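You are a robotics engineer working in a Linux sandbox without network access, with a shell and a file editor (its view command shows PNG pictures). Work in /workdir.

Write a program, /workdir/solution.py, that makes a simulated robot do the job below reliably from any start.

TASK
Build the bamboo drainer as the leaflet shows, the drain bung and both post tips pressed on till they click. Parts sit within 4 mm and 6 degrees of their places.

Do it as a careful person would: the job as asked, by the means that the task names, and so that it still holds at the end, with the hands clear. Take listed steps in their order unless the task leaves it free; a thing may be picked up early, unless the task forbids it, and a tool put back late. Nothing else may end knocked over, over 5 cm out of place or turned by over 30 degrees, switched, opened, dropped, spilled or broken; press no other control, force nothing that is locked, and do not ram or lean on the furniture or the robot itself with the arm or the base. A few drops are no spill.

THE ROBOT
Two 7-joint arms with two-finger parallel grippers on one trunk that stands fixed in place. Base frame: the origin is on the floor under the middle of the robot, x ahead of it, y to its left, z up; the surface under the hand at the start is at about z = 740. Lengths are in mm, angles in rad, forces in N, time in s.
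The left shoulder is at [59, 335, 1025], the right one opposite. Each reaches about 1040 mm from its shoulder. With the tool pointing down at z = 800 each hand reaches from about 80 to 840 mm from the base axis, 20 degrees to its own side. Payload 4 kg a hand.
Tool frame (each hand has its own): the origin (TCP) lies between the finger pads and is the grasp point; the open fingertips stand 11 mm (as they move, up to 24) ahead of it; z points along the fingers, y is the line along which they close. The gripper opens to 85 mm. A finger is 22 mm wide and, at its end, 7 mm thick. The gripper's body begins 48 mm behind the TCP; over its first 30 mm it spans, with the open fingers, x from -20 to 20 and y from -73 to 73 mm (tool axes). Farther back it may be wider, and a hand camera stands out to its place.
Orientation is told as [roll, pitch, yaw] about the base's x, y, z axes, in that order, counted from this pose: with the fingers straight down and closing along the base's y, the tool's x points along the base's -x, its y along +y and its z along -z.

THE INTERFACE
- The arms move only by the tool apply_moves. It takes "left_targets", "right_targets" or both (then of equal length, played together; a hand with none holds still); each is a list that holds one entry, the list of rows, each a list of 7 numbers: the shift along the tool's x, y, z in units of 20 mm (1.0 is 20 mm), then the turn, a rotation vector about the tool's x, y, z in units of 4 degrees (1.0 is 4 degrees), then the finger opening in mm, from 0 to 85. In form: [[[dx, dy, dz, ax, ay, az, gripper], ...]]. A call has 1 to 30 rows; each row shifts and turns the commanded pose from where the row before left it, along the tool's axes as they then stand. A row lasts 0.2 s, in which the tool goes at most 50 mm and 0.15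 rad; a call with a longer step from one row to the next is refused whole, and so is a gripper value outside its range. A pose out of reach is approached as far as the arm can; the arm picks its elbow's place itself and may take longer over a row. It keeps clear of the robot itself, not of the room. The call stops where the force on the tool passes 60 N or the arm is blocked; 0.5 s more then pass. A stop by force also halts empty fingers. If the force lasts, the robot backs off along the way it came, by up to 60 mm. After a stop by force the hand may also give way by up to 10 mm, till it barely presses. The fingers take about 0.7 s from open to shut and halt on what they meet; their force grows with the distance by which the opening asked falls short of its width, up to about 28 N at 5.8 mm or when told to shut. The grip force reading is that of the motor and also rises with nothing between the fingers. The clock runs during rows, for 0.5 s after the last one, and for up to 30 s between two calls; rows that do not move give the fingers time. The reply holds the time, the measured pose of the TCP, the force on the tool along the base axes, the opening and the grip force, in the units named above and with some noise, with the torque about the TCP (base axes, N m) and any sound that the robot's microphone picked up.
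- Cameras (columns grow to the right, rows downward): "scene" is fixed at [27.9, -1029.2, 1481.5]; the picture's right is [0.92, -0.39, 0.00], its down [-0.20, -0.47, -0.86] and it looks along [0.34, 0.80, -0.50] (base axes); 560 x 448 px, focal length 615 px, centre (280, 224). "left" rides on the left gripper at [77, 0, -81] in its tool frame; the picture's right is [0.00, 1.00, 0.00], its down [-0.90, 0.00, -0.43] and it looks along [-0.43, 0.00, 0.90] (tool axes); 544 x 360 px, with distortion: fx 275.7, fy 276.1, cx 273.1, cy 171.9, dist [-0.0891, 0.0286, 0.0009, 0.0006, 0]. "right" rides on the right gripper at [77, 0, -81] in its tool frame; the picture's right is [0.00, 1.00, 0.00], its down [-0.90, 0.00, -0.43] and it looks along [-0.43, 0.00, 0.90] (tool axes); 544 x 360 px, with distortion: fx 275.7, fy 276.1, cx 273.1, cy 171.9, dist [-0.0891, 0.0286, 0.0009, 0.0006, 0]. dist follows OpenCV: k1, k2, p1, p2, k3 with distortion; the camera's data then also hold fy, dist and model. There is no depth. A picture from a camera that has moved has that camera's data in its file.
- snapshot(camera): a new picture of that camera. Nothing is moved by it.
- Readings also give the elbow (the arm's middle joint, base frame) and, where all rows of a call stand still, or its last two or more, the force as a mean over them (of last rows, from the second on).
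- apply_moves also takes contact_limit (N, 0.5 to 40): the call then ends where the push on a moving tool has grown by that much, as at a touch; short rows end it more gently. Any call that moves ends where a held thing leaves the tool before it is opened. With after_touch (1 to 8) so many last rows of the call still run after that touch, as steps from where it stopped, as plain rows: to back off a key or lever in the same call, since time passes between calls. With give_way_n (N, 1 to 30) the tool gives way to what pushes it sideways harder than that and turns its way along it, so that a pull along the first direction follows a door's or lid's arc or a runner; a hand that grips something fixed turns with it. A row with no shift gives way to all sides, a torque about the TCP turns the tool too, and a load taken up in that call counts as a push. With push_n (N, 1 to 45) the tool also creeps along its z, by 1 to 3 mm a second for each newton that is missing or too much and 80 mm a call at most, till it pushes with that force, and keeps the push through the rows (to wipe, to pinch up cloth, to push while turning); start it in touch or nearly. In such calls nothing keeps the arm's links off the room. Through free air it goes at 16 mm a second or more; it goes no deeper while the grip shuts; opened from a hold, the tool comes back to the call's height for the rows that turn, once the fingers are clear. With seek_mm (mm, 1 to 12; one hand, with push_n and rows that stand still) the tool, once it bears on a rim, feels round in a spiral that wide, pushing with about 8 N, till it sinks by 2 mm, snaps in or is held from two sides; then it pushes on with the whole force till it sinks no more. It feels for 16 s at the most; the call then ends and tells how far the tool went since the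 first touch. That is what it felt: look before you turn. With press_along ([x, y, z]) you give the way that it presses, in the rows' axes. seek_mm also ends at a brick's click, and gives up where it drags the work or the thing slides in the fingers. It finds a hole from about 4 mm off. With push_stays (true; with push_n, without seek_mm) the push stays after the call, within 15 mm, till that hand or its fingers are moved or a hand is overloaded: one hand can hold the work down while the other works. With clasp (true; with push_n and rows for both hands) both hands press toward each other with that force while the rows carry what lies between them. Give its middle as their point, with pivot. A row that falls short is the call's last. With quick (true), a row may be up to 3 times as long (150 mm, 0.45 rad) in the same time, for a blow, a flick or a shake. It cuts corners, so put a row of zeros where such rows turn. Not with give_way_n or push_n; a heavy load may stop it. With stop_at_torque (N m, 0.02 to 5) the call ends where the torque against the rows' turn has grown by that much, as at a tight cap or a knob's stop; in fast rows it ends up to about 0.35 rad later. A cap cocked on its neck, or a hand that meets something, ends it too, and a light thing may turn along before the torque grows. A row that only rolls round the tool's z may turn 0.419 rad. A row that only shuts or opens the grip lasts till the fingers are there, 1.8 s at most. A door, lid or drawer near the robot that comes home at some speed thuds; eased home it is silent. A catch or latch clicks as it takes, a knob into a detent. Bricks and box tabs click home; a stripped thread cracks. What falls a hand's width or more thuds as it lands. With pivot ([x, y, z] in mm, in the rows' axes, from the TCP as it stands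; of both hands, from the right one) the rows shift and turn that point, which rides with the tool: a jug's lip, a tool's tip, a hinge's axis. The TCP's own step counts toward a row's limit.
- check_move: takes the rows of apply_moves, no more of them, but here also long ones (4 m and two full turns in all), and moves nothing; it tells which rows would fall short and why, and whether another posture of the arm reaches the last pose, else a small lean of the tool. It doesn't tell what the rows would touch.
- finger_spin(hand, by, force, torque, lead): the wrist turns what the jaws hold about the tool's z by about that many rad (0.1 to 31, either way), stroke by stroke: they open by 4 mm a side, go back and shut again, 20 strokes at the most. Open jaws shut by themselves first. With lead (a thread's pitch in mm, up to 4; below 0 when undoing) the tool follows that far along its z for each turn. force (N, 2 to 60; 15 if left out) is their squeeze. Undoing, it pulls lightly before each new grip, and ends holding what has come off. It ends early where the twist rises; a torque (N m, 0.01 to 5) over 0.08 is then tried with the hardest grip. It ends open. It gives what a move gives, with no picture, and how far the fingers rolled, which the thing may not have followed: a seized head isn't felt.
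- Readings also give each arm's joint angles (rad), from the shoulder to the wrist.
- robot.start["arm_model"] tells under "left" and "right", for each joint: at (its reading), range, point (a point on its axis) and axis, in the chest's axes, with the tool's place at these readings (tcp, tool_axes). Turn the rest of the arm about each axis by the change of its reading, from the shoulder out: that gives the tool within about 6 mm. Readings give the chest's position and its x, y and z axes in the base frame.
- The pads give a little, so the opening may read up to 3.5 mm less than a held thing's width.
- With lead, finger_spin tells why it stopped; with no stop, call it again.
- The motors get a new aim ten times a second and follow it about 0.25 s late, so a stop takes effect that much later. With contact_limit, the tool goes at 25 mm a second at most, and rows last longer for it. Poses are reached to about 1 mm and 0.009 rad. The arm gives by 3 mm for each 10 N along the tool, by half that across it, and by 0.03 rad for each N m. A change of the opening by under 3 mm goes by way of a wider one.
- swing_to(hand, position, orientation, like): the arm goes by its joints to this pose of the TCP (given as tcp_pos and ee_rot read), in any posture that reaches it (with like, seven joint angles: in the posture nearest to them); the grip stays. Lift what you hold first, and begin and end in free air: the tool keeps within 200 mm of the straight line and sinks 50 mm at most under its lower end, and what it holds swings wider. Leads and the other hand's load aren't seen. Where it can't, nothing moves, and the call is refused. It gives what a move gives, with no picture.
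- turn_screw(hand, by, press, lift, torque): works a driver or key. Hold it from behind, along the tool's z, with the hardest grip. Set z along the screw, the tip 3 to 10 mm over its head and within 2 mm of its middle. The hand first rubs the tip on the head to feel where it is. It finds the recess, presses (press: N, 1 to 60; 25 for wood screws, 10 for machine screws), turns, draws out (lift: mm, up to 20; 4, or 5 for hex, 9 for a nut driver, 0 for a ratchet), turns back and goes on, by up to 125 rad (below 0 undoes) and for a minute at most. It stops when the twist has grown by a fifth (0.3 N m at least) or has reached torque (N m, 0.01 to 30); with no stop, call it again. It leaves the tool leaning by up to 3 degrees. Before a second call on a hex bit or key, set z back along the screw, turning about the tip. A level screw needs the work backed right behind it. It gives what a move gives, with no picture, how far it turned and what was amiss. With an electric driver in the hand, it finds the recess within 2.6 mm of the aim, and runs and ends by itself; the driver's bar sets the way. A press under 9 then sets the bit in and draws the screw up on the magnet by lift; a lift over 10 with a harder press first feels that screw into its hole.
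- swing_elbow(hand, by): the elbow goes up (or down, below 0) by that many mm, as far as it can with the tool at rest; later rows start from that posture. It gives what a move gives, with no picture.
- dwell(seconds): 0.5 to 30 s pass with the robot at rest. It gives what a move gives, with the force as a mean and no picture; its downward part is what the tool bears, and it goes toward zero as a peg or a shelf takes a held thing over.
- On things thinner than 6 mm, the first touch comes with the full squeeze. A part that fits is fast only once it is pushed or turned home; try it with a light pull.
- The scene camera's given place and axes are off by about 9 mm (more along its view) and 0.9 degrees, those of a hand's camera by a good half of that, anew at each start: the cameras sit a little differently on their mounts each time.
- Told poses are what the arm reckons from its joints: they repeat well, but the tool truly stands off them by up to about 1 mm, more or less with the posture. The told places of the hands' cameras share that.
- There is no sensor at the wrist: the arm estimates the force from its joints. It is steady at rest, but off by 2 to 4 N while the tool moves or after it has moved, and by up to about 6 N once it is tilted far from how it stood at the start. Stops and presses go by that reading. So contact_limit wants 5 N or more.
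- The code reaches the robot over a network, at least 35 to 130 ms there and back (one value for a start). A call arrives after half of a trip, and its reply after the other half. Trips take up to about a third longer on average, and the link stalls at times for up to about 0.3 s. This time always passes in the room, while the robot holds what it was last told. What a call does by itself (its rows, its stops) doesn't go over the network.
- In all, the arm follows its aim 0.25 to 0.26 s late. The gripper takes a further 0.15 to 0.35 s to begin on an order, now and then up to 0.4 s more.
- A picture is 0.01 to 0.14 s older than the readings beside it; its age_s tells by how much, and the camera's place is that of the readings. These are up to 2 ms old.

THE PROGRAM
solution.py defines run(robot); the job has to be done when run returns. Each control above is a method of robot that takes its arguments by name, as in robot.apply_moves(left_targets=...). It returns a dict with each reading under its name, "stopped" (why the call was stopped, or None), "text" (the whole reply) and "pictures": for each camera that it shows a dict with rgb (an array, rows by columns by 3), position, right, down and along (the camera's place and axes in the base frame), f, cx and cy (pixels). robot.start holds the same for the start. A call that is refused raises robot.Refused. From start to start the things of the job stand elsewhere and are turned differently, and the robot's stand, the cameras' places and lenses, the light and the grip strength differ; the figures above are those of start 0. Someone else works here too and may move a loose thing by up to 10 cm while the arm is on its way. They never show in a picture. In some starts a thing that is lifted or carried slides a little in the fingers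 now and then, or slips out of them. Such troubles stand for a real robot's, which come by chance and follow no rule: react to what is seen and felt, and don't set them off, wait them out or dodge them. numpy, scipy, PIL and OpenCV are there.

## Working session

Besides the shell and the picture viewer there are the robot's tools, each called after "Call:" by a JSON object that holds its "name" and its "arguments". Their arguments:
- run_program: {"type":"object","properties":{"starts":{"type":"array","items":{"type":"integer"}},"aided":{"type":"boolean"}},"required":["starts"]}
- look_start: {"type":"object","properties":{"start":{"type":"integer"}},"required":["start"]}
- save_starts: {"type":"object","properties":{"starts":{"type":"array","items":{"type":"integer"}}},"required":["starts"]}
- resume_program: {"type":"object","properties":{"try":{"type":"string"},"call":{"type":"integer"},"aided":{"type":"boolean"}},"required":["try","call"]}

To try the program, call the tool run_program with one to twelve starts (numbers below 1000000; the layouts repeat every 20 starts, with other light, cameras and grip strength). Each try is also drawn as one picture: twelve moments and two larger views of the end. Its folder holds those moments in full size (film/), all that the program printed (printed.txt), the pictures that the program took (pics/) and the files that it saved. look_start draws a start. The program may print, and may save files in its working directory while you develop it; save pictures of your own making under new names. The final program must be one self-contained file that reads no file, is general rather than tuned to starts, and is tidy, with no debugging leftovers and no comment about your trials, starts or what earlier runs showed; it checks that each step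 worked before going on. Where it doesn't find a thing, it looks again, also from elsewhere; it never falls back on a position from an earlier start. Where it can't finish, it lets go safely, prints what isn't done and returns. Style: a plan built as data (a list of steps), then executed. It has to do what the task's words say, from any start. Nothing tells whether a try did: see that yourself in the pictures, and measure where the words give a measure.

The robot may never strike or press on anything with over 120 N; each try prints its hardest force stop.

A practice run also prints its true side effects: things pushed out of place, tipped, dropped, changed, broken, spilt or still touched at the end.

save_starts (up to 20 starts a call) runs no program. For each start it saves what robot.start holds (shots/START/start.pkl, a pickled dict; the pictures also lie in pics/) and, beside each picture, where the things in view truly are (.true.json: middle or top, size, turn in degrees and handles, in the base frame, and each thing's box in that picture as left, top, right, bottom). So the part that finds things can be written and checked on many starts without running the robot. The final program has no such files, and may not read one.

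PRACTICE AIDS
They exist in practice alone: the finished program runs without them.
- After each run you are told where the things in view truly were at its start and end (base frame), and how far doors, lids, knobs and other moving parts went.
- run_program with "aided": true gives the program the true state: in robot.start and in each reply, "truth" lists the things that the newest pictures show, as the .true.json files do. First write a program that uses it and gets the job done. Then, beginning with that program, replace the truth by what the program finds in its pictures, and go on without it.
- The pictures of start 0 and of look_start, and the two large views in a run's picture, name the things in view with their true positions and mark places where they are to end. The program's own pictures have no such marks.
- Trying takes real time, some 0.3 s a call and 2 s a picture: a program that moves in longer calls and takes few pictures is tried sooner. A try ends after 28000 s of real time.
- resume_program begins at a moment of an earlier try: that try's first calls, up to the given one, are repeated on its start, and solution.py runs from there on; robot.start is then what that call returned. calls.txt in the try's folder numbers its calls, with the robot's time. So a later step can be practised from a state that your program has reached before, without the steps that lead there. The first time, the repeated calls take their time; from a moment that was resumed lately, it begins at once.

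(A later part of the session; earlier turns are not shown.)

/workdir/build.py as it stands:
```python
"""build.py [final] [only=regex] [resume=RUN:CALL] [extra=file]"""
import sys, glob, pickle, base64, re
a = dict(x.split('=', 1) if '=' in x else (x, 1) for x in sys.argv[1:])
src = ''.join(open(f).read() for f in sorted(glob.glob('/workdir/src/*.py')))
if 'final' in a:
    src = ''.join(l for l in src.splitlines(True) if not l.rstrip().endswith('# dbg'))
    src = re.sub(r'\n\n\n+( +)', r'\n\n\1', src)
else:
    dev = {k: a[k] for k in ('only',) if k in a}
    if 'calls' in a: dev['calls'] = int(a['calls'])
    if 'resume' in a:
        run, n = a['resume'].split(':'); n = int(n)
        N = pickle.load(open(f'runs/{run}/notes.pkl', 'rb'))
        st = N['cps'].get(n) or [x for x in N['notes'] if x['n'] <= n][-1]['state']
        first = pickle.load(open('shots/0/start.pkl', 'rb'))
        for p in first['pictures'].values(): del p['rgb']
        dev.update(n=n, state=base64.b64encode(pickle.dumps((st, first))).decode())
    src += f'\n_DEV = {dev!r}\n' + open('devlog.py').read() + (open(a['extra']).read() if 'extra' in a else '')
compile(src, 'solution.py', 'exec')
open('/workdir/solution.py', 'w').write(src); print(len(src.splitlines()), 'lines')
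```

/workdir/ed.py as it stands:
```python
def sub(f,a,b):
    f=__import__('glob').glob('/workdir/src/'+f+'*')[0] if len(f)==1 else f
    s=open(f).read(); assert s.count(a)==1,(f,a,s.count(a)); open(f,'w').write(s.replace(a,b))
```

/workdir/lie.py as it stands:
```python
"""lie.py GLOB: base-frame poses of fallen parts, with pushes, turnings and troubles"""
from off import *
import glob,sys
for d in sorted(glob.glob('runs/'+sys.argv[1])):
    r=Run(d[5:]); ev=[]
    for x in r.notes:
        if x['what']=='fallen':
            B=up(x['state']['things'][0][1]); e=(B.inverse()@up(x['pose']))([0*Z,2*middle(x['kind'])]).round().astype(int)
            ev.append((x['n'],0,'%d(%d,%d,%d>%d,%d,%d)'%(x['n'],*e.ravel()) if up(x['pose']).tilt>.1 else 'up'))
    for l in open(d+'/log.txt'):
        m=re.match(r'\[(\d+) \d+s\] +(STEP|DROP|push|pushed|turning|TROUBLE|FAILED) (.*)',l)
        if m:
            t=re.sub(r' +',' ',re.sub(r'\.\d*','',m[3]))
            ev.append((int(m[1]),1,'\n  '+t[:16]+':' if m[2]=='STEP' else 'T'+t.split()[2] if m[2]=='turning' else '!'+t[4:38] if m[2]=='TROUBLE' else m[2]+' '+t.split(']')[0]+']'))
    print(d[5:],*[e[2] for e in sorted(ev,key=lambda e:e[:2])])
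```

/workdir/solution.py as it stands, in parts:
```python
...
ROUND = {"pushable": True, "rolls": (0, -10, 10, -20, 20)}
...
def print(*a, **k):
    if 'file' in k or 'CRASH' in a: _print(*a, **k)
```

Call:
{"name": "resume_program", "arguments": {"try": "027_start2", "call": 126}}

```text
start 2: the program ran to its end; ended at 557 s after 110 calls; force stops 0; side effects: none; picture: runs/029_start2/film.png
truly, at the start (base frame, mm): drainer base middle [525.0, -40.0, 753.0], turned -88.0 degrees; bamboo rail middle [286.0, -148.0, 751.0], turned -92.0 degrees; bamboo rail middle [340.0, -79.0, 751.0], turned -95.0 degrees; bamboo peg middle [404.0, 205.0, 790.0], turned -87.0 degrees; bamboo peg middle [446.0, 207.0, 790.0], turned -87.0 degrees; bamboo peg middle [488.0, 210.0, 790.0], turned -87.0 degrees; bamboo peg middle [530.0, 212.0, 790.0], turned -87.0 degrees; bamboo peg middle [572.0, 215.0, 790.0], turned -87.0 degrees; bamboo peg middle [407.0, 161.0, 790.0], turned -87.0 degrees; bamboo peg middle [449.0, 163.0, 790.0], turned -87.0 degrees; bamboo peg middle [491.0, 166.0, 790.0], turned -87.0 degrees; bamboo peg middle [532.0, 168.0, 790.0], turned -87.0 degrees; bamboo peg middle [574.0, 171.0, 790.0], turned -87.0 degrees; glass post middle [614.0, 217.0, 807.0], turned -87.0 degrees; glass post middle [616.0, 173.0, 807.0], turned -87.0 degrees; cutlery cup middle [576.0, -315.0, 784.0], turned 35.0 degrees
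truly, at the end (base frame, mm): drainer base middle [526.0, -40.0, 753.0], turned -88.0 degrees; bamboo rail middle [470.0, -7.0, 756.0], turned -88.0 degrees; bamboo rail middle [580.0, -2.0, 756.0], turned -88.0 degrees; bamboo peg middle [404.0, 205.0, 790.0], turned -87.0 degrees; bamboo peg middle [446.0, 207.0, 790.0], turned -87.0 degrees; bamboo peg middle [488.0, 210.0, 790.0], turned -87.0 degrees; bamboo peg middle [530.0, 212.0, 790.0], turned -87.0 degrees; bamboo peg middle [572.0, 215.0, 790.0], turned -87.0 degrees; bamboo peg middle [407.0, 161.0, 790.0], turned -87.0 degrees; bamboo peg middle [449.0, 163.0, 790.0], turned -87.0 degrees; bamboo peg middle [491.0, 166.0, 790.0], turned -87.0 degrees; bamboo peg middle [532.0, 168.0, 790.0], turned -87.0 degrees; bamboo peg middle [582.0, -82.0, 790.0], turned -132.0 degrees; glass post middle [614.0, 217.0, 807.0], turned -87.0 degrees; glass post middle [616.0, 173.0, 807.0], turned -87.0 degrees; cutlery cup middle [576.0, -315.0, 784.0], turned 35.0 degrees
```

```bash
cd /workdir && python lie.py '029*'; W=170 ./lg 029_start2 126 280 'travel\|checkp\|found\|locate base' | head -60; cat src/d_find.py
```

```text
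029_start2 
  peg 1 of the cup: 147(5,-37,11>-85,-31,11) push 105 19] pushed [ 12 -108 -0] 170(102,-39,11>13,-31,11) T30 T16 197(29,-229,6>111,-192,6) T1 T0 up
134 STEP peg 1 of the cup-side rail
134 SEARCH peg [485.56 37.51 857.]
147 fallen peg q 0.75 d [-0. -0. 0.] [0. 0. 0.] at [488.6 -44.9 751.]
147 push 105.46 19.43
153 locate peg q 1.0 d [0.17 0.4 0.] [0. 0. -0.35] at [488.8 -44.5 751.]
156 pushed [12.48 -108.21 -0.37] [-0.7 0.4 0.3]
157 SEARCH peg [501.27 -152.73 750.63]
170 fallen peg q 0.8 d [0. 0. 0.] [0. 0. 0.] at [490. -143.6 751.]
170 turning peg right 30.91 [487. -122. 774.] [11. -22. -97.] [325. -139. 769.] [11. -22. -67.]
173 locate peg q 0.86 d [0.05 -0.63 0.] [0. 0. 0.12] at [494.9 -54.3 751.]
176 shut 11.9 41.2 miss [-0.71 0. 0.13] force [-0.4 -0.3 0.8]
177 turning peg right 16.18 [487. -122. 805.] [11. -22. -98.] [325. -140. 769.] [11. -22. -68.]
181 put down [-0.69 -0.91 -0.09] 89.96 [-0.1 1.3 0.1]
184 SEARCH peg [297.54 -76.53 745.56]
197 fallen peg q 0.97 d [0. -0. 0.] [0. 0. 0.] at [297.7 -76.6 746.]
197 turning peg right 1.43 [337. -157. 765.] [-0. 45. -64.] [358. -231. 830.] [-0. -45. -64.]
200 locate peg q 1.0 d [0.06 -0.33 0.] [0. -0. 0.03] at [297.7 -76.9 746.]
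203 shut 11.6 41.9 miss [0.87 0.07 -0.14] force [0.6 1. 0.1]
204 turning peg right 0.96 [337. -157. 795.] [-0. 45. -64.] [357. -231. 829.] [-0. -45. -64.]
208 put down [-0.38 0.23 1.12] 0.13 [-1.4 0.6 1.7]
211 SEARCH peg [365.69 -247.56 741.09]
224 fallen peg q 0.97 d [0. -0. 0.] [0. 0. 0.] at [365.2 -247.3 740.7]
224 grasp peg right 0.07 [365.2 -247.3 824.85] [0. 0. -38.85]
226 locate peg q 1.0 d [0.27 -0.23 0.] [0. 0. -0.1] at [365.5 -247.5 740.7]
229 shut 11.9 41.7 miss [0.66 -0.39 -0.39] force [-0.4 0.5 0.3]
233 held peg q 0.78 d [-0.08 0.13 -0.05] [0.03 -0.23 -0.05] at [581.9 -82.2 795.5]
233 locate rail q 1.0 d [1.39 -1.13 0.] [-0. -0. 0.12] at [579.8 -2.9 745.7]
236 down [-0.32 -0.3 -0.23] [-0.9 -0.3 5.4]
237 pressed [582.02 -82.01 830.04] [-2.2 -1. 11.9]
238 in [-0.55 0.39 0.07] [-0.5 0.2 3.]
241 sits peg q 0.98 d [0.13 0.32 -0.35] [-0.02 -0.02 0.] at [582.3 -82.6 745.2]


# ---------------------------------------------------------------- finding things on the table

CELL = 3.0
AREA = np.stack(np.meshgrid(np.arange(150, 880, CELL), np.arange(-620, 620, CELL), [0.0], indexing="ij"), -1)[:, :, 0]
ON_TABLE = (5, 5, 0, 0, 0, 0.2)


def from_above(views, measure, heights):
    """A map of the table: the least that a measure is at these heights over each cell, as a mean of the views."""
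    total, count = 0.0, 0.3
    for view in views:
        image = measure(view).astype(np.float32)
        spots = [view.project(AREA + (TABLE + height) * Z) for height in heights]
        seen = np.all([view.shows(uv) for uv in spots], 0)
        total, count = total + seen * np.min([sample(image, uv) for uv in spots], 0), count + seen
    return (total / count).astype(np.float32)


def likely_places(layers, yaws, count, apart=24):
    """The poses at which a pattern fits best. Each of its layers is (map, points, weight)."""
    scores = []
    for yaw in yaws:
        scores.append(0)
        for chart, points, weight in layers:
            cells = np.round(level(0, 0, 0, yaw)(points)[:, :2] / CELL).astype(int)
            half = np.abs(cells).max()
            kernel = np.zeros((2 * half + 1, 2 * half + 1), np.float32)
            np.add.at(kernel, tuple((cells + half).T), weight / len(points))
            scores[-1] = scores[-1] + cv2.filter2D(chart, -1, kernel, borderType=cv2.BORDER_CONSTANT)
    best, which, found = np.max(scores, 0), np.argmax(scores, 0), []
    while len(found) < count and best.max() > 0.25:
        cell = np.unravel_index(best.argmax(), best.shape)
        found.append(level(*AREA[cell][:2], TABLE, yaws[which[cell]]))
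        best[np.linalg.norm(AREA - AREA[cell], axis=2) < apart] = 0
    return found


def rings(*radii):
    return lathe(*[(r, 0) for r in radii])


def frame_of(length, width):
    """Points along the sides of a rectangle."""
    return np.r_[box(np.linspace(-length / 2, length / 2, 15), (-width / 2, width / 2), [0]),
                 box((-length / 2, length / 2), np.linspace(-width / 2, width / 2, 9), [0])]


def guess_base(views):
    teal = from_above(views, lambda v: v.tone("teal"), [8])
    places = likely_places([(teal, frame_of(290, 190), 1), (teal, frame_of(310, 210), -1)], np.r_[0:180:2] * DEG, 1)
    return [[place, place @ level(0, 0, 0, np.pi)] for place in places]


def guess_rail(views):
    wood = from_above(views, lambda v: v.tone("wood") * np.clip(5 - v.tone("dark"), 0, 1), [22])
    holes = box(PEG_HOLES + STUD_HOLES, [0], [0])
    layers = [(wood, frame_of(186, 18), 1), (wood, frame_of(206, 48), -0.7), (wood, holes, -0.5)]
    return [[place] for place in likely_places(layers, np.r_[0:180:2] * DEG, 8, 22)]


def guess_tip(views):
    orange = from_above(views, lambda v: v.tone("orange"), [3, 18])
    return [[place] for place in likely_places([(orange, rings(3, 8), 1), (orange, rings(18), -1)], [0], 5)]


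def guess_bung(views):
    def black_spots(view):
        black = (view.tone("dark") > 4) & (np.ptp(view.rgb, axis=2) < 0.2 * view.rgb.max(2) + 8)
        black = cv2.morphologyEx(black.astype(np.uint8), cv2.MORPH_OPEN, np.ones((5, 5)))
        _, labels, sizes, _ = cv2.connectedComponentsWithStats(black)
        return sizes[labels, cv2.CC_STAT_AREA] < 1200

    black = from_above(views, black_spots, [10, 22])
    return [[place] for place in likely_places([(black, rings(3, 8), 2), (black, rings(22), -1.5)], [0], 14)]


def guess_cup(views):
    def edges(view):
        return np.clip(cv2.morphologyEx(view.tone("dark"), cv2.MORPH_GRADIENT, np.ones((3, 3))) / 2, 0, 1)

    rim = from_above(views, edges, [88])
    return [[place] for place in likely_places([(rim, rings(26.5), 1.5), (rim, rings(12, 18, 38), -1.5)], [0], 6)]


def guess_divider(views):
    teal = from_above(views, lambda v: v.tone("teal"), [5, 35, 70, 100])
    places = likely_places([(teal, rings(0, 5), 1), (teal, rings(34), -1)], [0], 3)
    return [[place @ level(0, 0, 0, yaw) for yaw in np.r_[0:90:10] * DEG] for place in places]


def guess_leaflet(views):
    green = from_above(views, lambda v: (v.rgb[..., 1] > v.rgb[..., 0]) & (v.tone("dark") > 2), [40])
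    places = likely_places([(green, frame_of(45, 92), 1), (green, frame_of(100, 120), -1)], [0], 5, 40)
    return [[place @ level(x, 0, 0, yaw) for yaw in np.r_[-12:13:3] * DEG for x in (-10, 10)] for place in places]


GUESSES = {"base": guess_base, "rail": guess_rail, "tip": guess_tip, "bung": guess_bung, "cup": guess_cup,
           "divider": guess_divider, "leaflet": guess_leaflet}


def distinct(kind, found):
    """Of finds (pose, quality), those that do not overlap a clearer one, the clearest first."""
    found = sorted(found, key=lambda hit: -hit[1])
    return [(pose, quality) for i, (pose, quality) in enumerate(found)
            if Clutter([other(bulk(kind)) for other, _ in found[:i]]).leaves_room(pose(bulk(kind)))]


def credible(kind, found, clutter, least):
    """The poses of those finds that are clear enough, and where no other thing is known to be."""
    dbg(" found", kind, *[(pose.p.round(), round(pose.tilt / DEG), round(float(quality), 2)) for pose, quality in found[:3]])  # dbg
    return [pose for pose, quality in found if quality > least and clutter.leaves_room(pose(bulk(kind)))]


def find_standing(kind, views, clutter=None):
    """The things of this kind that stand on the table, as (pose, quality), the clearest first."""
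    found = []
    for guesses in GUESSES[kind](views):
        tried = [best_of(views, SHAPES[kind], guess, around(guess, 9, 3), clutter) for guess in guesses]
        found.append(refine(views, SHAPES[kind], max(tried, key=lambda hit: hit[1])[0], ON_TABLE, None, clutter))
    return distinct(kind, found)


def find_rack(views, slots):
    """The poses that the rack may have, given the slots that are filled, as (pose, quality)."""
    def brownness(view):
        return view.rgb[..., 0] > np.maximum(1.15 * view.rgb[..., 1], 1.2 * view.rgb[..., 2])

    brown = from_above(views, brownness, [25])
    wood = cv2.blur(from_above(views, lambda v: v.tone("wood"), [35, 60, 88]), (3, 3))
    layers = [(brown, frame_of(238, 72), 1), (brown, frame_of(272, 104), -1)]
    layers += [(wood, [at], 0.1) for kind, at in slots if kind == "peg"]
    shape = SHAPES["rack"] + [(SHAPES[kind][0][0], [np.maximum(SHAPES[kind][0][1][0], (-9, -9, 20)) + at])
                              for kind, at in slots]
    found = []
    for place in likely_places(layers, np.r_[0:360:4] * DEG, 1):
        for guess in (place, place @ level(0, 0, 0, np.pi)):
            pose, _ = best_of(views, shape, guess, around(guess, 8, 2, np.r_[-3:4] * DEG))
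            found.append(refine(views, shape, pose, ON_TABLE))
    return sorted(found, key=lambda hit: -hit[1])


# ---------------------------------------------------------------- finding a part that fell

def middle(kind):
    return PARTS[kind].top / 2 * Z


def end_for_end(kind, pose):
    return pose @ Pose(2 * middle(kind), turn(np.pi * X))


def resting_poses(kind):
    """The poses that a part may come to rest in, with its middle over the origin."""
    body, fallen = np.concatenate(SHAPES[kind][0][1]) - middle(kind), FALLEN[kind]
    for tilt, slope, roll in product(fallen.tilts, fallen.slopes, (0, -30, 30) if PARTS[kind].period else [0]):
        angles = (0, tilt + roll, slope) if kind == "rail" else (45 + roll, tilt + slope, 0)
        if bool(slope) + bool(roll) <= (kind == "rail" or tilt % 180 > 0):
            axes = Rotation.from_euler("zxy", angles, degrees=True).as_matrix()
            resting = Pose(-axes @ middle(kind) - (body @ axes[2]).min() * Z, axes)
            turns = int(1.3 * np.abs(body).max()) if tilt % 180 or PARTS[kind].period else 1
            yield from (level(0, 0, 0, yaw) @ resting for yaw in np.linspace(0, 2 * np.pi, turns, endpoint=False))


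def alike(kind, a, b):
    """Whether a part points much the same way in two poses."""
    cosines = np.diag(a.R.T @ b.R)[0 if kind == "rail" else 2:]
    return (np.abs(cosines) if FALLEN[kind].reversible else cosines).min() > np.cos(12 / PARTS[kind].top)


def sweep(kind, views, place, reach, clutter):
    """Tries every resting pose in every cell around a place, on the table and on low things.

    Gives the poses and the cells, and for each pair of them the most evidence and the height that has it."""
    cell, margin, layer, lifts = 2.5, 44, 4.0, np.array([0, 1, 3, 5, 7])
    cells = 2 * round(reach / cell)
    line = cell * (np.arange(cells + 2 * margin) - cells / 2 - margin)
    origin, grid = np.r_[place[:2], TABLE], box(line, line, [0]).reshape(len(line), -1, 3)
    unexplained = {view: 1 - 0.45 * view.speckle(clutter.tree.data) for view in views}
    edges = lru_cache(None)(lambda view, tone, way: view.edges(tone, way * np.pi / 8) * unexplained[view])
    spots = lru_cache(None)(lambda view, height: view.project(origin + grid + height * layer * Z))

    @lru_cache(3000)
    def chart(view, tone, way, height):
        uv = spots(view, height)
        return (100 * sample(edges(view, tone, way), uv) * view.shows(uv)).astype(np.uint8)

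    poses, scores, heights = list(resting_poses(kind)), [], []
    for pose in poses:
        marks, totals = [], np.zeros((len(lifts), cells, cells), np.uint32)
        for view in views:
            points, normals, tones = outline(view, ANYWHERE[kind], pose.shifted(origin), spacing=4.0)
            ways = np.round(np.arctan2(normals[:, 1], normals[:, 0]) * 8 / np.pi).astype(int) % 16
            at = np.round(pose(points) / (cell, cell, layer)).astype(int) + (margin, margin, 0)
            marks += [(view, *mark) for mark in np.c_[tones, ways, at].tolist()]
        for total, lift in zip(totals, lifts.tolist()):
            for view, tone, way, i, j, height in marks:
                total += chart(view, tone, way, height + lift)[i:i + cells, j:j + cells]
        scores.append(totals.max(0).ravel().astype(np.float32) / (len(marks) + 5))
        heights.append((layer * lifts).astype(np.uint8)[totals.argmax(0).ravel()])
    return poses, origin + grid[margin:-margin, margin:-margin].reshape(-1, 3), np.array(scores), np.array(heights)


def guess_fallen(kind, views, place, reach, clutter):
    """The likeliest poses of a part around a place: for each of a few spots, several ways to lie there."""
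    poses, cells, scores, heights = sweep(kind, views, place, reach, clutter)
    best = scores.max(0)
    for _ in range(max(reach // 25, 1)):
        near, guesses = np.flatnonzero(np.linalg.norm(cells - cells[best.argmax()], axis=1) < 16), []
        for i in np.argsort(-scores[:, near].max(1))[:40]:
            at = near[scores[i, near].argmax()]
            if len(guesses) < 6 and scores[i, at] > 0.7 * best.max():
                guess = poses[i].shifted(cells[at] + heights[i, at] * Z)
                guesses += [guess] * (not any(alike(kind, guess, other) for other in guesses))
        best[near] = 0
        yield guesses


def rests(kind, pose, clutter):
    """Whether a part in this pose lies on the table, on the base's floor or on a known thing."""
    cloud = pose(bulk(kind))
    bed = cloud[:, 2].min() - TABLE
    return bed > -4 and (bed < FLOOR + 4 or clutter.gaps(cloud, 5).min() < 5)


def fit_fallen(kind, views, pose, clutter):
    """Fits a part that may lie anyhow, as (pose, quality, weight of the evidence). Holes tell its ends apart."""
    shape = ANYWHERE[kind]
    for widths in ((5, 4), (3, 2, 1.5)):
        pose, _ = refine(views, shape, pose, (4, 4, 4, 0.2, 0.2, 0.2), Pose(pose(middle(kind))), clutter, widths)
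    if FALLEN[kind].reversible and pose.tilt > np.pi / 2:
        pose = end_for_end(kind, pose)
    if pose.tilt < min(10 * DEG, 2.5 / bulk(kind)[:, 0].max()):
        upright = level(*pose(middle(kind)) - middle(kind), pose.yaw)
        pose, _ = refine(views, shape, upright, (3, 3, 3, 0, 0, 0.1), None, clutter)
    centre = pose(middle(kind))
    for z in TABLE + FALLEN[kind].width / 2 + np.array([0, FLOOR]):
        if kind in RODS and abs(pose.R[2, 2]) < 0.04 and abs(centre[2] - z) < FLOOR / 2:
            frame = level(*centre[:2], z, pose.heading)
            lying = frame @ Pose(R=turn(np.pi / 2 * Y)) @ Pose(-middle(kind))
            pose, _ = refine(views, shape, lying, (3, 3, 0, 0, 0, 0.1), frame, clutter)
    matches = [match for match in (Match(view, shape, pose, 1.5, clutter) for view in views) if len(match.points)]
    if not matches or not rests(kind, pose, clutter):
        return pose, 0.0, -np.inf
    hits = np.concatenate([match.hits(pose) * (1 - match.borrowed(clutter) / 2) for match in matches])
    dark = np.concatenate([match.tones for match in matches]) == TONES.index("dark")
    return pose, hits.mean(), (hits - 0.6) @ (1 + 2 * dark)


def find_fallen(kind, views, place, reach, clutter):
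    """The things of this kind that lie or stand around a place, as (pose, quality), the clearest first."""
    found = []
    for guesses in filter(None, guess_fallen(kind, views, place, reach, clutter)):
        best = max((fit_fallen(kind, views, guess, clutter) for guess in guesses), key=lambda fit: fit[2])
        flipped = fit_fallen(kind, views, end_for_end(kind, best[0]), clutter)
        found.append(max(best, flipped, key=lambda fit: fit[2])[:2])
    return distinct(kind, found)


# ---------------------------------------------------------------- a part in the fingers

IN_FINGERS = (0.6, 0.5, 0.5, 0.004, 0.015, 0.02)
PADS = Pose(10 * Z)


def fit_held(views, kind, guess):
    """Fits a part in the tool frame. Only its two ends tell of a slide, so the worse of them gives the quality."""
    pose, _ = refine(views, HELD[kind], guess, IN_FINGERS, PADS)
    matches = [Match(view, HELD[kind], pose, 1.5) for view in views]
    hits = np.concatenate([match.hits(pose) for match in matches])
    down = np.concatenate([match.normals[:, 1] for match in matches])
    return pose, min(hits[end].sum() / (end.sum() + 1) for end in (down > 0.5, down < -0.5))


def fit_slid(views, kind, guess, way, pivot):
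    """Fits a part that may have slid along a way and tipped about a pivot, in the tool frame."""
    slides = np.array(list(product(np.r_[-14:28:0.4], np.r_[-20:20:0.5])))
    poses = [nudged(guess, np.r_[shift * way, tip * DEG * Y], pivot) for shift, tip in slides]
    scores = np.min([support([view], HELD[kind], guess, poses, spacing=1.5, ends=0.5) for view in views], 0)
    slid = fit_held(views, kind, poses[(scores - 0.008 * np.abs(slides).sum(1)).argmax()])
    still = fit_held(views, kind, guess)
    return slid if slid[1] > still[1] + 0.2 else still


# ---------------------------------------------------------------- where a camera sits on its hand

def pad_faces(opening):
    tip = reach_of_fingers(opening) + 0.7
    rim = [(11.2, tip - 38.7), (11.2, tip - 4), (10, tip - 1.2), (7.2, tip)]
    return [("dark", [np.array([(s * x, side * (opening / 2 + 0.3), z) for x, z in rim for s in (-1, 1)])])
            for side in (-1, 1)]


def mount_from_pads(views, mount, shifts, play):
    """The camera's mount, shifted so that the finger pads lie where the pictures show them."""
    views = [view.in_tool_frame() for view in views]
    for view in views:
        view.camera, view.fingers = mount, np.zeros_like(view.fingers)
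    pads = pad_faces(views[0].opening)
    shift, _ = best_of(views, pads, Pose(), [Pose(mount.R @ shift) for shift in shifts])
    return mount.shifted(-refine(views, pads, shift, play)[0].p)


def rough_mount(views, mount):
    across, along = np.arange(-14.4, 14.5, 1.2), np.arange(-24, 24.1, 2)
    return mount_from_pads(views, mount, product(across, across, along), (3, 3, 3, 0, 0, 0))


def calibrate(views, things, mount):
    """Fits the camera's mount together with the poses of things on the table, given as (shape, pose)."""
    shapes, poses = zip(*things)
    for search, width in ((20 * (len(things) == 1), 4.0), (0, 3.0), (0, 2.0), (0, 1.5)):
        marks = [(i, Match(view, shapes[i], best_of([view], shapes[i], pose, around(pose, search, 2))[0], width))
                 for view in remounted(views, mount) for i, pose in enumerate(poses)]

        def unpack(x):
            return (Pose(mount.p + (x[0], x[1], 0), mount.R @ turn(x[3:6] / 100)),
                    [level(*(pose.p + (dx, dy, x[2])), pose.yaw + yaw / 100)
                     for pose, (dx, dy, yaw) in zip(poses, x[6:].reshape(-1, 3))])

        def residuals(x):
            seat, moved = unpack(x)
            return np.concatenate([m.misses(moved[i], m.view.tool @ seat) * m.clear for i, m in marks] + [x / 20])

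        fit = least_squares(residuals, np.zeros(6 + 3 * len(poses)), loss="soft_l1" if search else "cauchy",
                            f_scale=width / 4, max_nfev=20)
        mount, poses = unpack(fit.x)
    raised = mount_from_pads(views[::2], mount, [(0, 0, 0)], (0, 0, 3, 0, 0, 0))
    return raised, [pose.shifted((mount.p - raised.p) * Z) for pose in poses]
```

```bash
cd /workdir && cat > e1.py <<'E'
from ed import sub
sub('b','''settles=15, **ROUND),''','''settles=15, pushable=True),''')
E
python e1.py; rm e1.py; sed -n 60,260p src/c_view.py; python build.py final; awk 'length>120{print FILENAME": "FNR": "length}' solution.py; python -m pyflakes solution.py; python -m pycodestyle --max-line-length=120 solution.py | head; grep -n 'dbg\|note(\|checkpoint\|dev_skip\|truth' solution.py
```

```text
    def remount(self, mount):
        self.camera = self.tool @ mount
        self.fingers = self.cover([self.tool(piece) for piece in finger_pieces(self.opening)], 2)

    def in_tool_frame(self):
        view = copy(self)
        view.tool, view.camera = Pose(), self.tool.inverse() @ self.camera
        return view

    def tone(self, name):
        return self.tones[..., TONES.index(name)]

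    def slopes(self, points, camera=None):
        local = (camera or self.camera).inverse()(points)
        return local[..., :2] / np.maximum(local[..., 2:], 10)

    def project(self, points, camera=None):
        x, y = np.moveaxis(np.clip(self.slopes(points, camera), -3, 3), -1, 0)
        k1, k2, p1, p2, k3 = self.dist
        r2 = np.minimum(x * x + y * y, 2.2)
        radial = 1 + r2 * (k1 + r2 * (k2 + r2 * k3))
        bent = [x * radial + 2 * p1 * x * y + p2 * (r2 + 2 * x * x),
                y * radial + p1 * (r2 + 2 * y * y) + 2 * p2 * x * y]
        return np.stack(bent, -1) * self.focal + self.centre

    def on_plane(self, uv, z):
        """Where the sight lines of these pixels meet the level plane at this height."""
        slopes = ((np.asarray(uv, float) - self.centre) / self.focal).reshape(-1, 1, 2)
        slopes = cv2.undistortPoints(slopes, np.eye(3), self.dist)[:, 0]
        rays = np.c_[slopes, np.ones(len(slopes))] @ self.camera.R.T
        return self.camera.p + rays * (z - self.camera.p[2]) / np.minimum(rays[:, 2:], -0.05)

    def cover(self, pieces, margin=0):
        """The mask of the pixels that these convex pieces cover."""
        mask = np.zeros(self.rgb.shape[:2], np.uint8)
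        for piece in pieces:
            cv2.fillConvexPoly(mask, cv2.convexHull(np.round(self.project(piece)).astype(np.int32)), 1)
        return cv2.dilate(mask, np.ones((2 * margin + 1, 2 * margin + 1), np.uint8))

    def speckle(self, points):
        """The mask of the pixels near those of these points."""
        uv = np.round(self.project(points)).astype(int)
        mask = np.zeros(self.rgb.shape[:2], np.uint8)
        mask[tuple(uv[((uv >= 0) & (uv < self.size)).all(1)].T[::-1])] = 1
        return cv2.dilate(mask, np.ones((5, 5), np.uint8)).astype(np.float32)

    def shows(self, uv):
        """Which of these pixels lie in the picture and beside the fingers."""
        return ((uv > 3) & (uv < self.size - 4)).all(-1) & (sample(self.fingers, uv) == 0)

    def evidence(self, uv, normals, tones):
        """How much it looks, from 0 to 1, as if outlines of these tones ran through these pixels."""
        inner, outer = uv - 1.5 * normals, uv + 1.5 * normals
        step = sample(self.tones, inner) - sample(self.tones, outer)
        a, b = sample(self.rgb, inner), sample(self.rgb, outer)
        change = np.linalg.norm((a - b) / (a + b + 30), axis=-1, keepdims=True) / 0.12
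        steps = np.concatenate([step[..., :3] * 2, step[..., 3:], -step[..., 3:], change], -1)
        chosen = np.broadcast_to(tones, uv.shape[:-1])[..., None]
        return np.clip(np.take_along_axis(steps, chosen, -1)[..., 0], 0, 1)

    def edges(self, tone, heading):
        """An image of the evidence for outlines of a tone that face this way, spread by a pixel or two."""
        pixels = np.stack(np.meshgrid(*map(np.arange, self.size)), -1)
        normal = np.array([np.cos(heading), np.sin(heading)], np.float32)
        du, dv = (cv2.Sobel(self.rgb, -1, *order) for order in ((1, 0), (0, 1)))
        square = ((du * normal[0] + dv * normal[1]) ** 2).sum(2) / ((du ** 2 + dv ** 2).sum(2) + 1)
        image = self.evidence(pixels, normal, tone) * np.clip(3 * square - 1.7, 0, 1)
        return cv2.GaussianBlur(cv2.dilate(cv2.blur(image, (3, 3)), None), (0, 0), 1.0)


def remounted(views, mount):
    for view in views:
        view.remount(mount)
    return views


# ---------------------------------------------------------------- fitting shapes to pictures

def outline(view, shape, pose, clutter=None, spacing=2.5):
    """The visible outline of a shape: its points (own frame), their outward normals (picture) and tones."""
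    found, eye = [(np.zeros((0, 3)), np.zeros((0, 2)), np.zeros(0, int))], pose.inverse()(view.camera.p)
    for tone, pieces in shape:
        pieces = [p for p in pieces if np.ptp(p[:, 2]) or unit(eye - p[0])[2] * (1 if p[0, 2] else -1) > 0.2]
        flats = [(view.slopes(pose(piece)) * view.focal).astype(np.float32) for piece in pieces]
        hulls = [cv2.convexHull(f, returnPoints=False)[:, 0] for f in flats]
        hulls = [np.append(hull, hull[0]) for hull in hulls]
        for i, piece in enumerate(pieces):
            corners, rim = piece[hulls[i]], flats[i][hulls[i]]
            run = np.r_[0, np.cumsum(np.linalg.norm(np.diff(rim, axis=0), axis=1))]
            at = np.linspace(0, run[-1], int(np.clip(run[-1] / spacing, 12, 240)), endpoint=False)
            behind, points, ahead = (np.stack([np.interp((at + d) % run[-1], run, c) for c in corners.T], 1)
                                     for d in (-0.5, 0, 0.5))
            along = unit(view.project(pose(ahead)) - view.project(pose(behind)))
            keep = view.shows(view.project(pose(points)))
            spots = view.slopes(pose(points)) * view.focal
            for j in set(range(len(pieces))) - {i}:
                other = flats[j][hulls[j]]
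                if (other.min(0) < rim.max(0)).all() and (other.max(0) > rim.min(0)).all():
                    outward = unit(np.diff(other, axis=0))[:, ::-1] * (1, -1)
                    keep &= ((spots[:, None] - other[:-1]) * outward).sum(2).max(1) > 0.7
            found.append((points[keep], along[keep, ::-1] * (1, -1), np.full(keep.sum(), TONES.index(tone))))
    points, normals, tones = (np.concatenate(column) for column in zip(*found))
    keep = ~clutter.hides(view.camera.p, pose(points)) if clutter else slice(None)
    return points[keep], normals[keep], tones[keep]


def nearest_edges(view, uv, normals, tones, width):
    """For each outline pixel: how far along its normal the fitting edge lies, and how clear that is."""
    steps = np.arange(-width - 0.25, width + 0.3, 0.25)
    spots = uv + steps[:, None, None] * normals
    slope = np.linalg.norm(sample(view.rgb, spots + 0.7 * normals) - sample(view.rgb, spots - 0.7 * normals), axis=2)
    slope = cv2.GaussianBlur(slope, (1, 7), 1.5, borderType=cv2.BORDER_REPLICATE)
    before, here, after = slope[:-2], slope[1:-1], slope[2:]
    clear = view.evidence(spots[1:-1], normals, tones) * ((here >= before) & (here > after))
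    best = (clear * np.sqrt(here) / (1 + (steps[1:-1, None] / width) ** 2)).argmax(0), np.arange(len(uv))
    peak = 0.125 * (after[best] - before[best]) / np.maximum(2 * here[best] - before[best] - after[best], 1e-3)
    return steps[1:-1][best[0]] + np.clip(peak, -0.125, 0.125), clear[best]


class Match:
    """A shape's outline, tied to the edges near it in one picture."""

    def __init__(self, view, shape, pose, width, clutter=None):
        self.view = view
        self.points, self.normals, self.tones = outline(view, shape, pose, clutter)
        self.edges, self.clear = np.zeros((0, 2)), np.zeros(0)
        if len(self.points):
            uv = view.project(pose(self.points))
            off, self.clear = nearest_edges(view, uv, self.normals, self.tones, width)
            self.edges = uv + off[:, None] * self.normals

    def misses(self, pose, camera=None):
        return ((self.view.project(pose(self.points), camera) - self.edges) * self.normals).sum(1)

    def borrowed(self, clutter):
        """Which of the edges may as well be those of other things."""
        return sample(self.view.speckle(clutter.tree.data), self.edges) * (self.tones == TONES.index("any"))

    def hits(self, pose):
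        return (np.abs(self.misses(pose)) < 1.0) * np.minimum(2 * self.clear, 1)


def nudged(pose, change, frame):
    """The pose, shifted along and turned about the axes of a frame."""
    return frame @ Pose(change[:3], turn(change[3:])) @ frame.inverse() @ pose


def refine(views, shape, pose, play, frame=None, clutter=None, widths=(3.0, 2.0, 1.5)):
    """Fits a pose to the nearby edges; gives it with the share of the outline that lies on an edge.

    play tells how far it may well shift along, and turn about, the axes of the frame."""
    frame = frame or Pose(pose.p)
    play = np.array(play, float)
    spread = np.diag(play)[:, play > 0]
    x, fitted = np.zeros(1 + spread.shape[1]), pose
    for width in widths:
        matches = [Match(view, shape, fitted, width, clutter) for view in views]
        count = sum(len(match.points) for match in matches)
        if count < 8:
            return pose, 0.0

        def residuals(x):
            # Neighbouring pixels err alike, and blur makes a whole outline look wider or narrower.
            moved, swell = nudged(pose, spread @ x[1:], frame), 0.4 * x[0]
            misses = np.concatenate([(match.misses(moved) + swell) * match.clear for match in matches])
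            softened = np.sign(misses) * width / 4 * np.sqrt(np.log1p((4 * misses / width) ** 2))
            return np.r_[softened / 0.3 * np.sqrt(min(30 * len(views) / count, 1)), x]

        x = least_squares(residuals, x, max_nfev=15, ftol=1e-4).x
        fitted = nudged(pose, spread @ x[1:], frame)
    return fitted, float(np.concatenate([match.hits(fitted) for match in matches]).mean())


def support(views, shape, pose, candidates, clutter=None, spacing=5.0, ends=0.0):
    """How much evidence the outline has in each of the candidate poses near a pose.

    With ends, only those parts of the outline count that face up or down the picture by that much."""
    turns, places = np.array([c.R for c in candidates]), np.array([c.p for c in candidates])
    total, count = np.zeros(len(candidates)), 0
    for view in views:
        points, normals, tones = outline(view, shape, pose, clutter, spacing)
        keep = np.abs(normals[:, 1]) >= ends
        if keep.any():
            uv = view.project(np.einsum("cij,pj->cpi", turns, points[keep]) + places[:, None])
            total += (view.evidence(uv, normals[keep], tones[keep]) * view.shows(uv)).sum(1)
            count += keep.sum()
    return total / max(count, 8)


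def best_of(views, shape, pose, candidates, clutter=None):
    scores = support(views, shape, pose, candidates, clutter)
    return candidates[scores.argmax()], scores.max()


def around(pose, radius, step, yaws=(0.0,)):
    """A grid of poses, shifted and turned in the level plane."""
    line = np.arange(-radius, radius + step / 2, step)
    return [Pose(pose.p + (x, y, 0), R) for R in [turn(yaw * Z) @ pose.R for yaw in yaws]
            for x, y in product(line, line) if np.hypot(x, y) <= radius + step / 2]
1819 lines
solution.py: 1562: 121
python3.13: No module named pyflakes
python3.13: No module named pycodestyle
```

```bash
cd /workdir && cat > t_unused.py <<'E'
import ast,re,collections
s=open('solution.py').read(); t=ast.parse(s)
cnt=collections.Counter(re.findall(r'[A-Za-z_]\w*',re.sub(r'"""[\s\S]*?"""|#.*','',s)))
for n in ast.walk(t):
    if isinstance(n,(ast.FunctionDef,ast.ClassDef)) and cnt[n.name]<2: print('unused def',n.name)
    if isinstance(n,ast.FunctionDef):
        loads={x.id for x in ast.walk(n) if isinstance(x,ast.Name) and isinstance(x.ctx,ast.Load)}
        stores={x.id for x in ast.walk(n) if isinstance(x,ast.Name) and isinstance(x.ctx,ast.Store)}|{a.arg for a in n.args.args}
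        u=stores-loads-{'_','self'}
        if u: print(n.name,'unused',u)
        if n.end_lineno-n.lineno>28: print('long',n.name,n.end_lineno-n.lineno)
for n in t.body:
    if isinstance(n,ast.Assign):
        for x in ast.walk(n.targets[0]):
            if isinstance(x,ast.Name) and cnt[x.id]<2: print('unused const',x.id)
    if isinstance(n,(ast.Import,ast.ImportFrom)):
        for a in n.names:
            if cnt[a.asname or a.name]<2: print('unused import',a.name)
import builtins,symtable
top=symtable.symtable(s,'s','exec'); G={x.get_name() for x in top.get_symbols() if x.is_assigned() or x.is_imported() or x.is_namespace()}
def walk(tb):
    for x in tb.get_symbols():
        if x.is_global() and x.is_referenced() and x.get_name() not in G and not hasattr(builtins,x.get_name()): print('undefined',x.get_name(),tb.get_name())
    for c in tb.get_children(): walk(c)
walk(top)
for i,l in enumerate(s.splitlines(),1):
    if len(l)>120 or l!=l.rstrip(): print('line',i,len(l))
E
cat > e1.py <<'E'
from ed import sub
sub('g','''"""Brings the tool to this pose at a part, as a close look corrects it; gives it, or None if the part is gone."""''','''"""Brings the tool to a pose at a part, as a close look corrects it; gives it, or None if the part is gone."""''')
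E
python e1.py; rm e1.py; python build.py final; python t_unused.py; rm -rf tmp/src_v4; cp -r src tmp/src_v4; python build.py calls=1500
```

```text
1819 lines
sweep unused {'total'}
long sweep 30
unused def __matmul__
unused def __call__
unused def on_plane
1915 lines
```

```bash
cd /workdir && python - <<'E'
import re
s=open('src/c_view.py').read()
a=s.index('    def on_plane'); b=s.index('    def cover')
open('src/c_view.py','w').write(s[:a]+s[b:])
E
grep -l on_plane *.py; python build.py calls=1500
```

```text
solution.py
1908 lines
```

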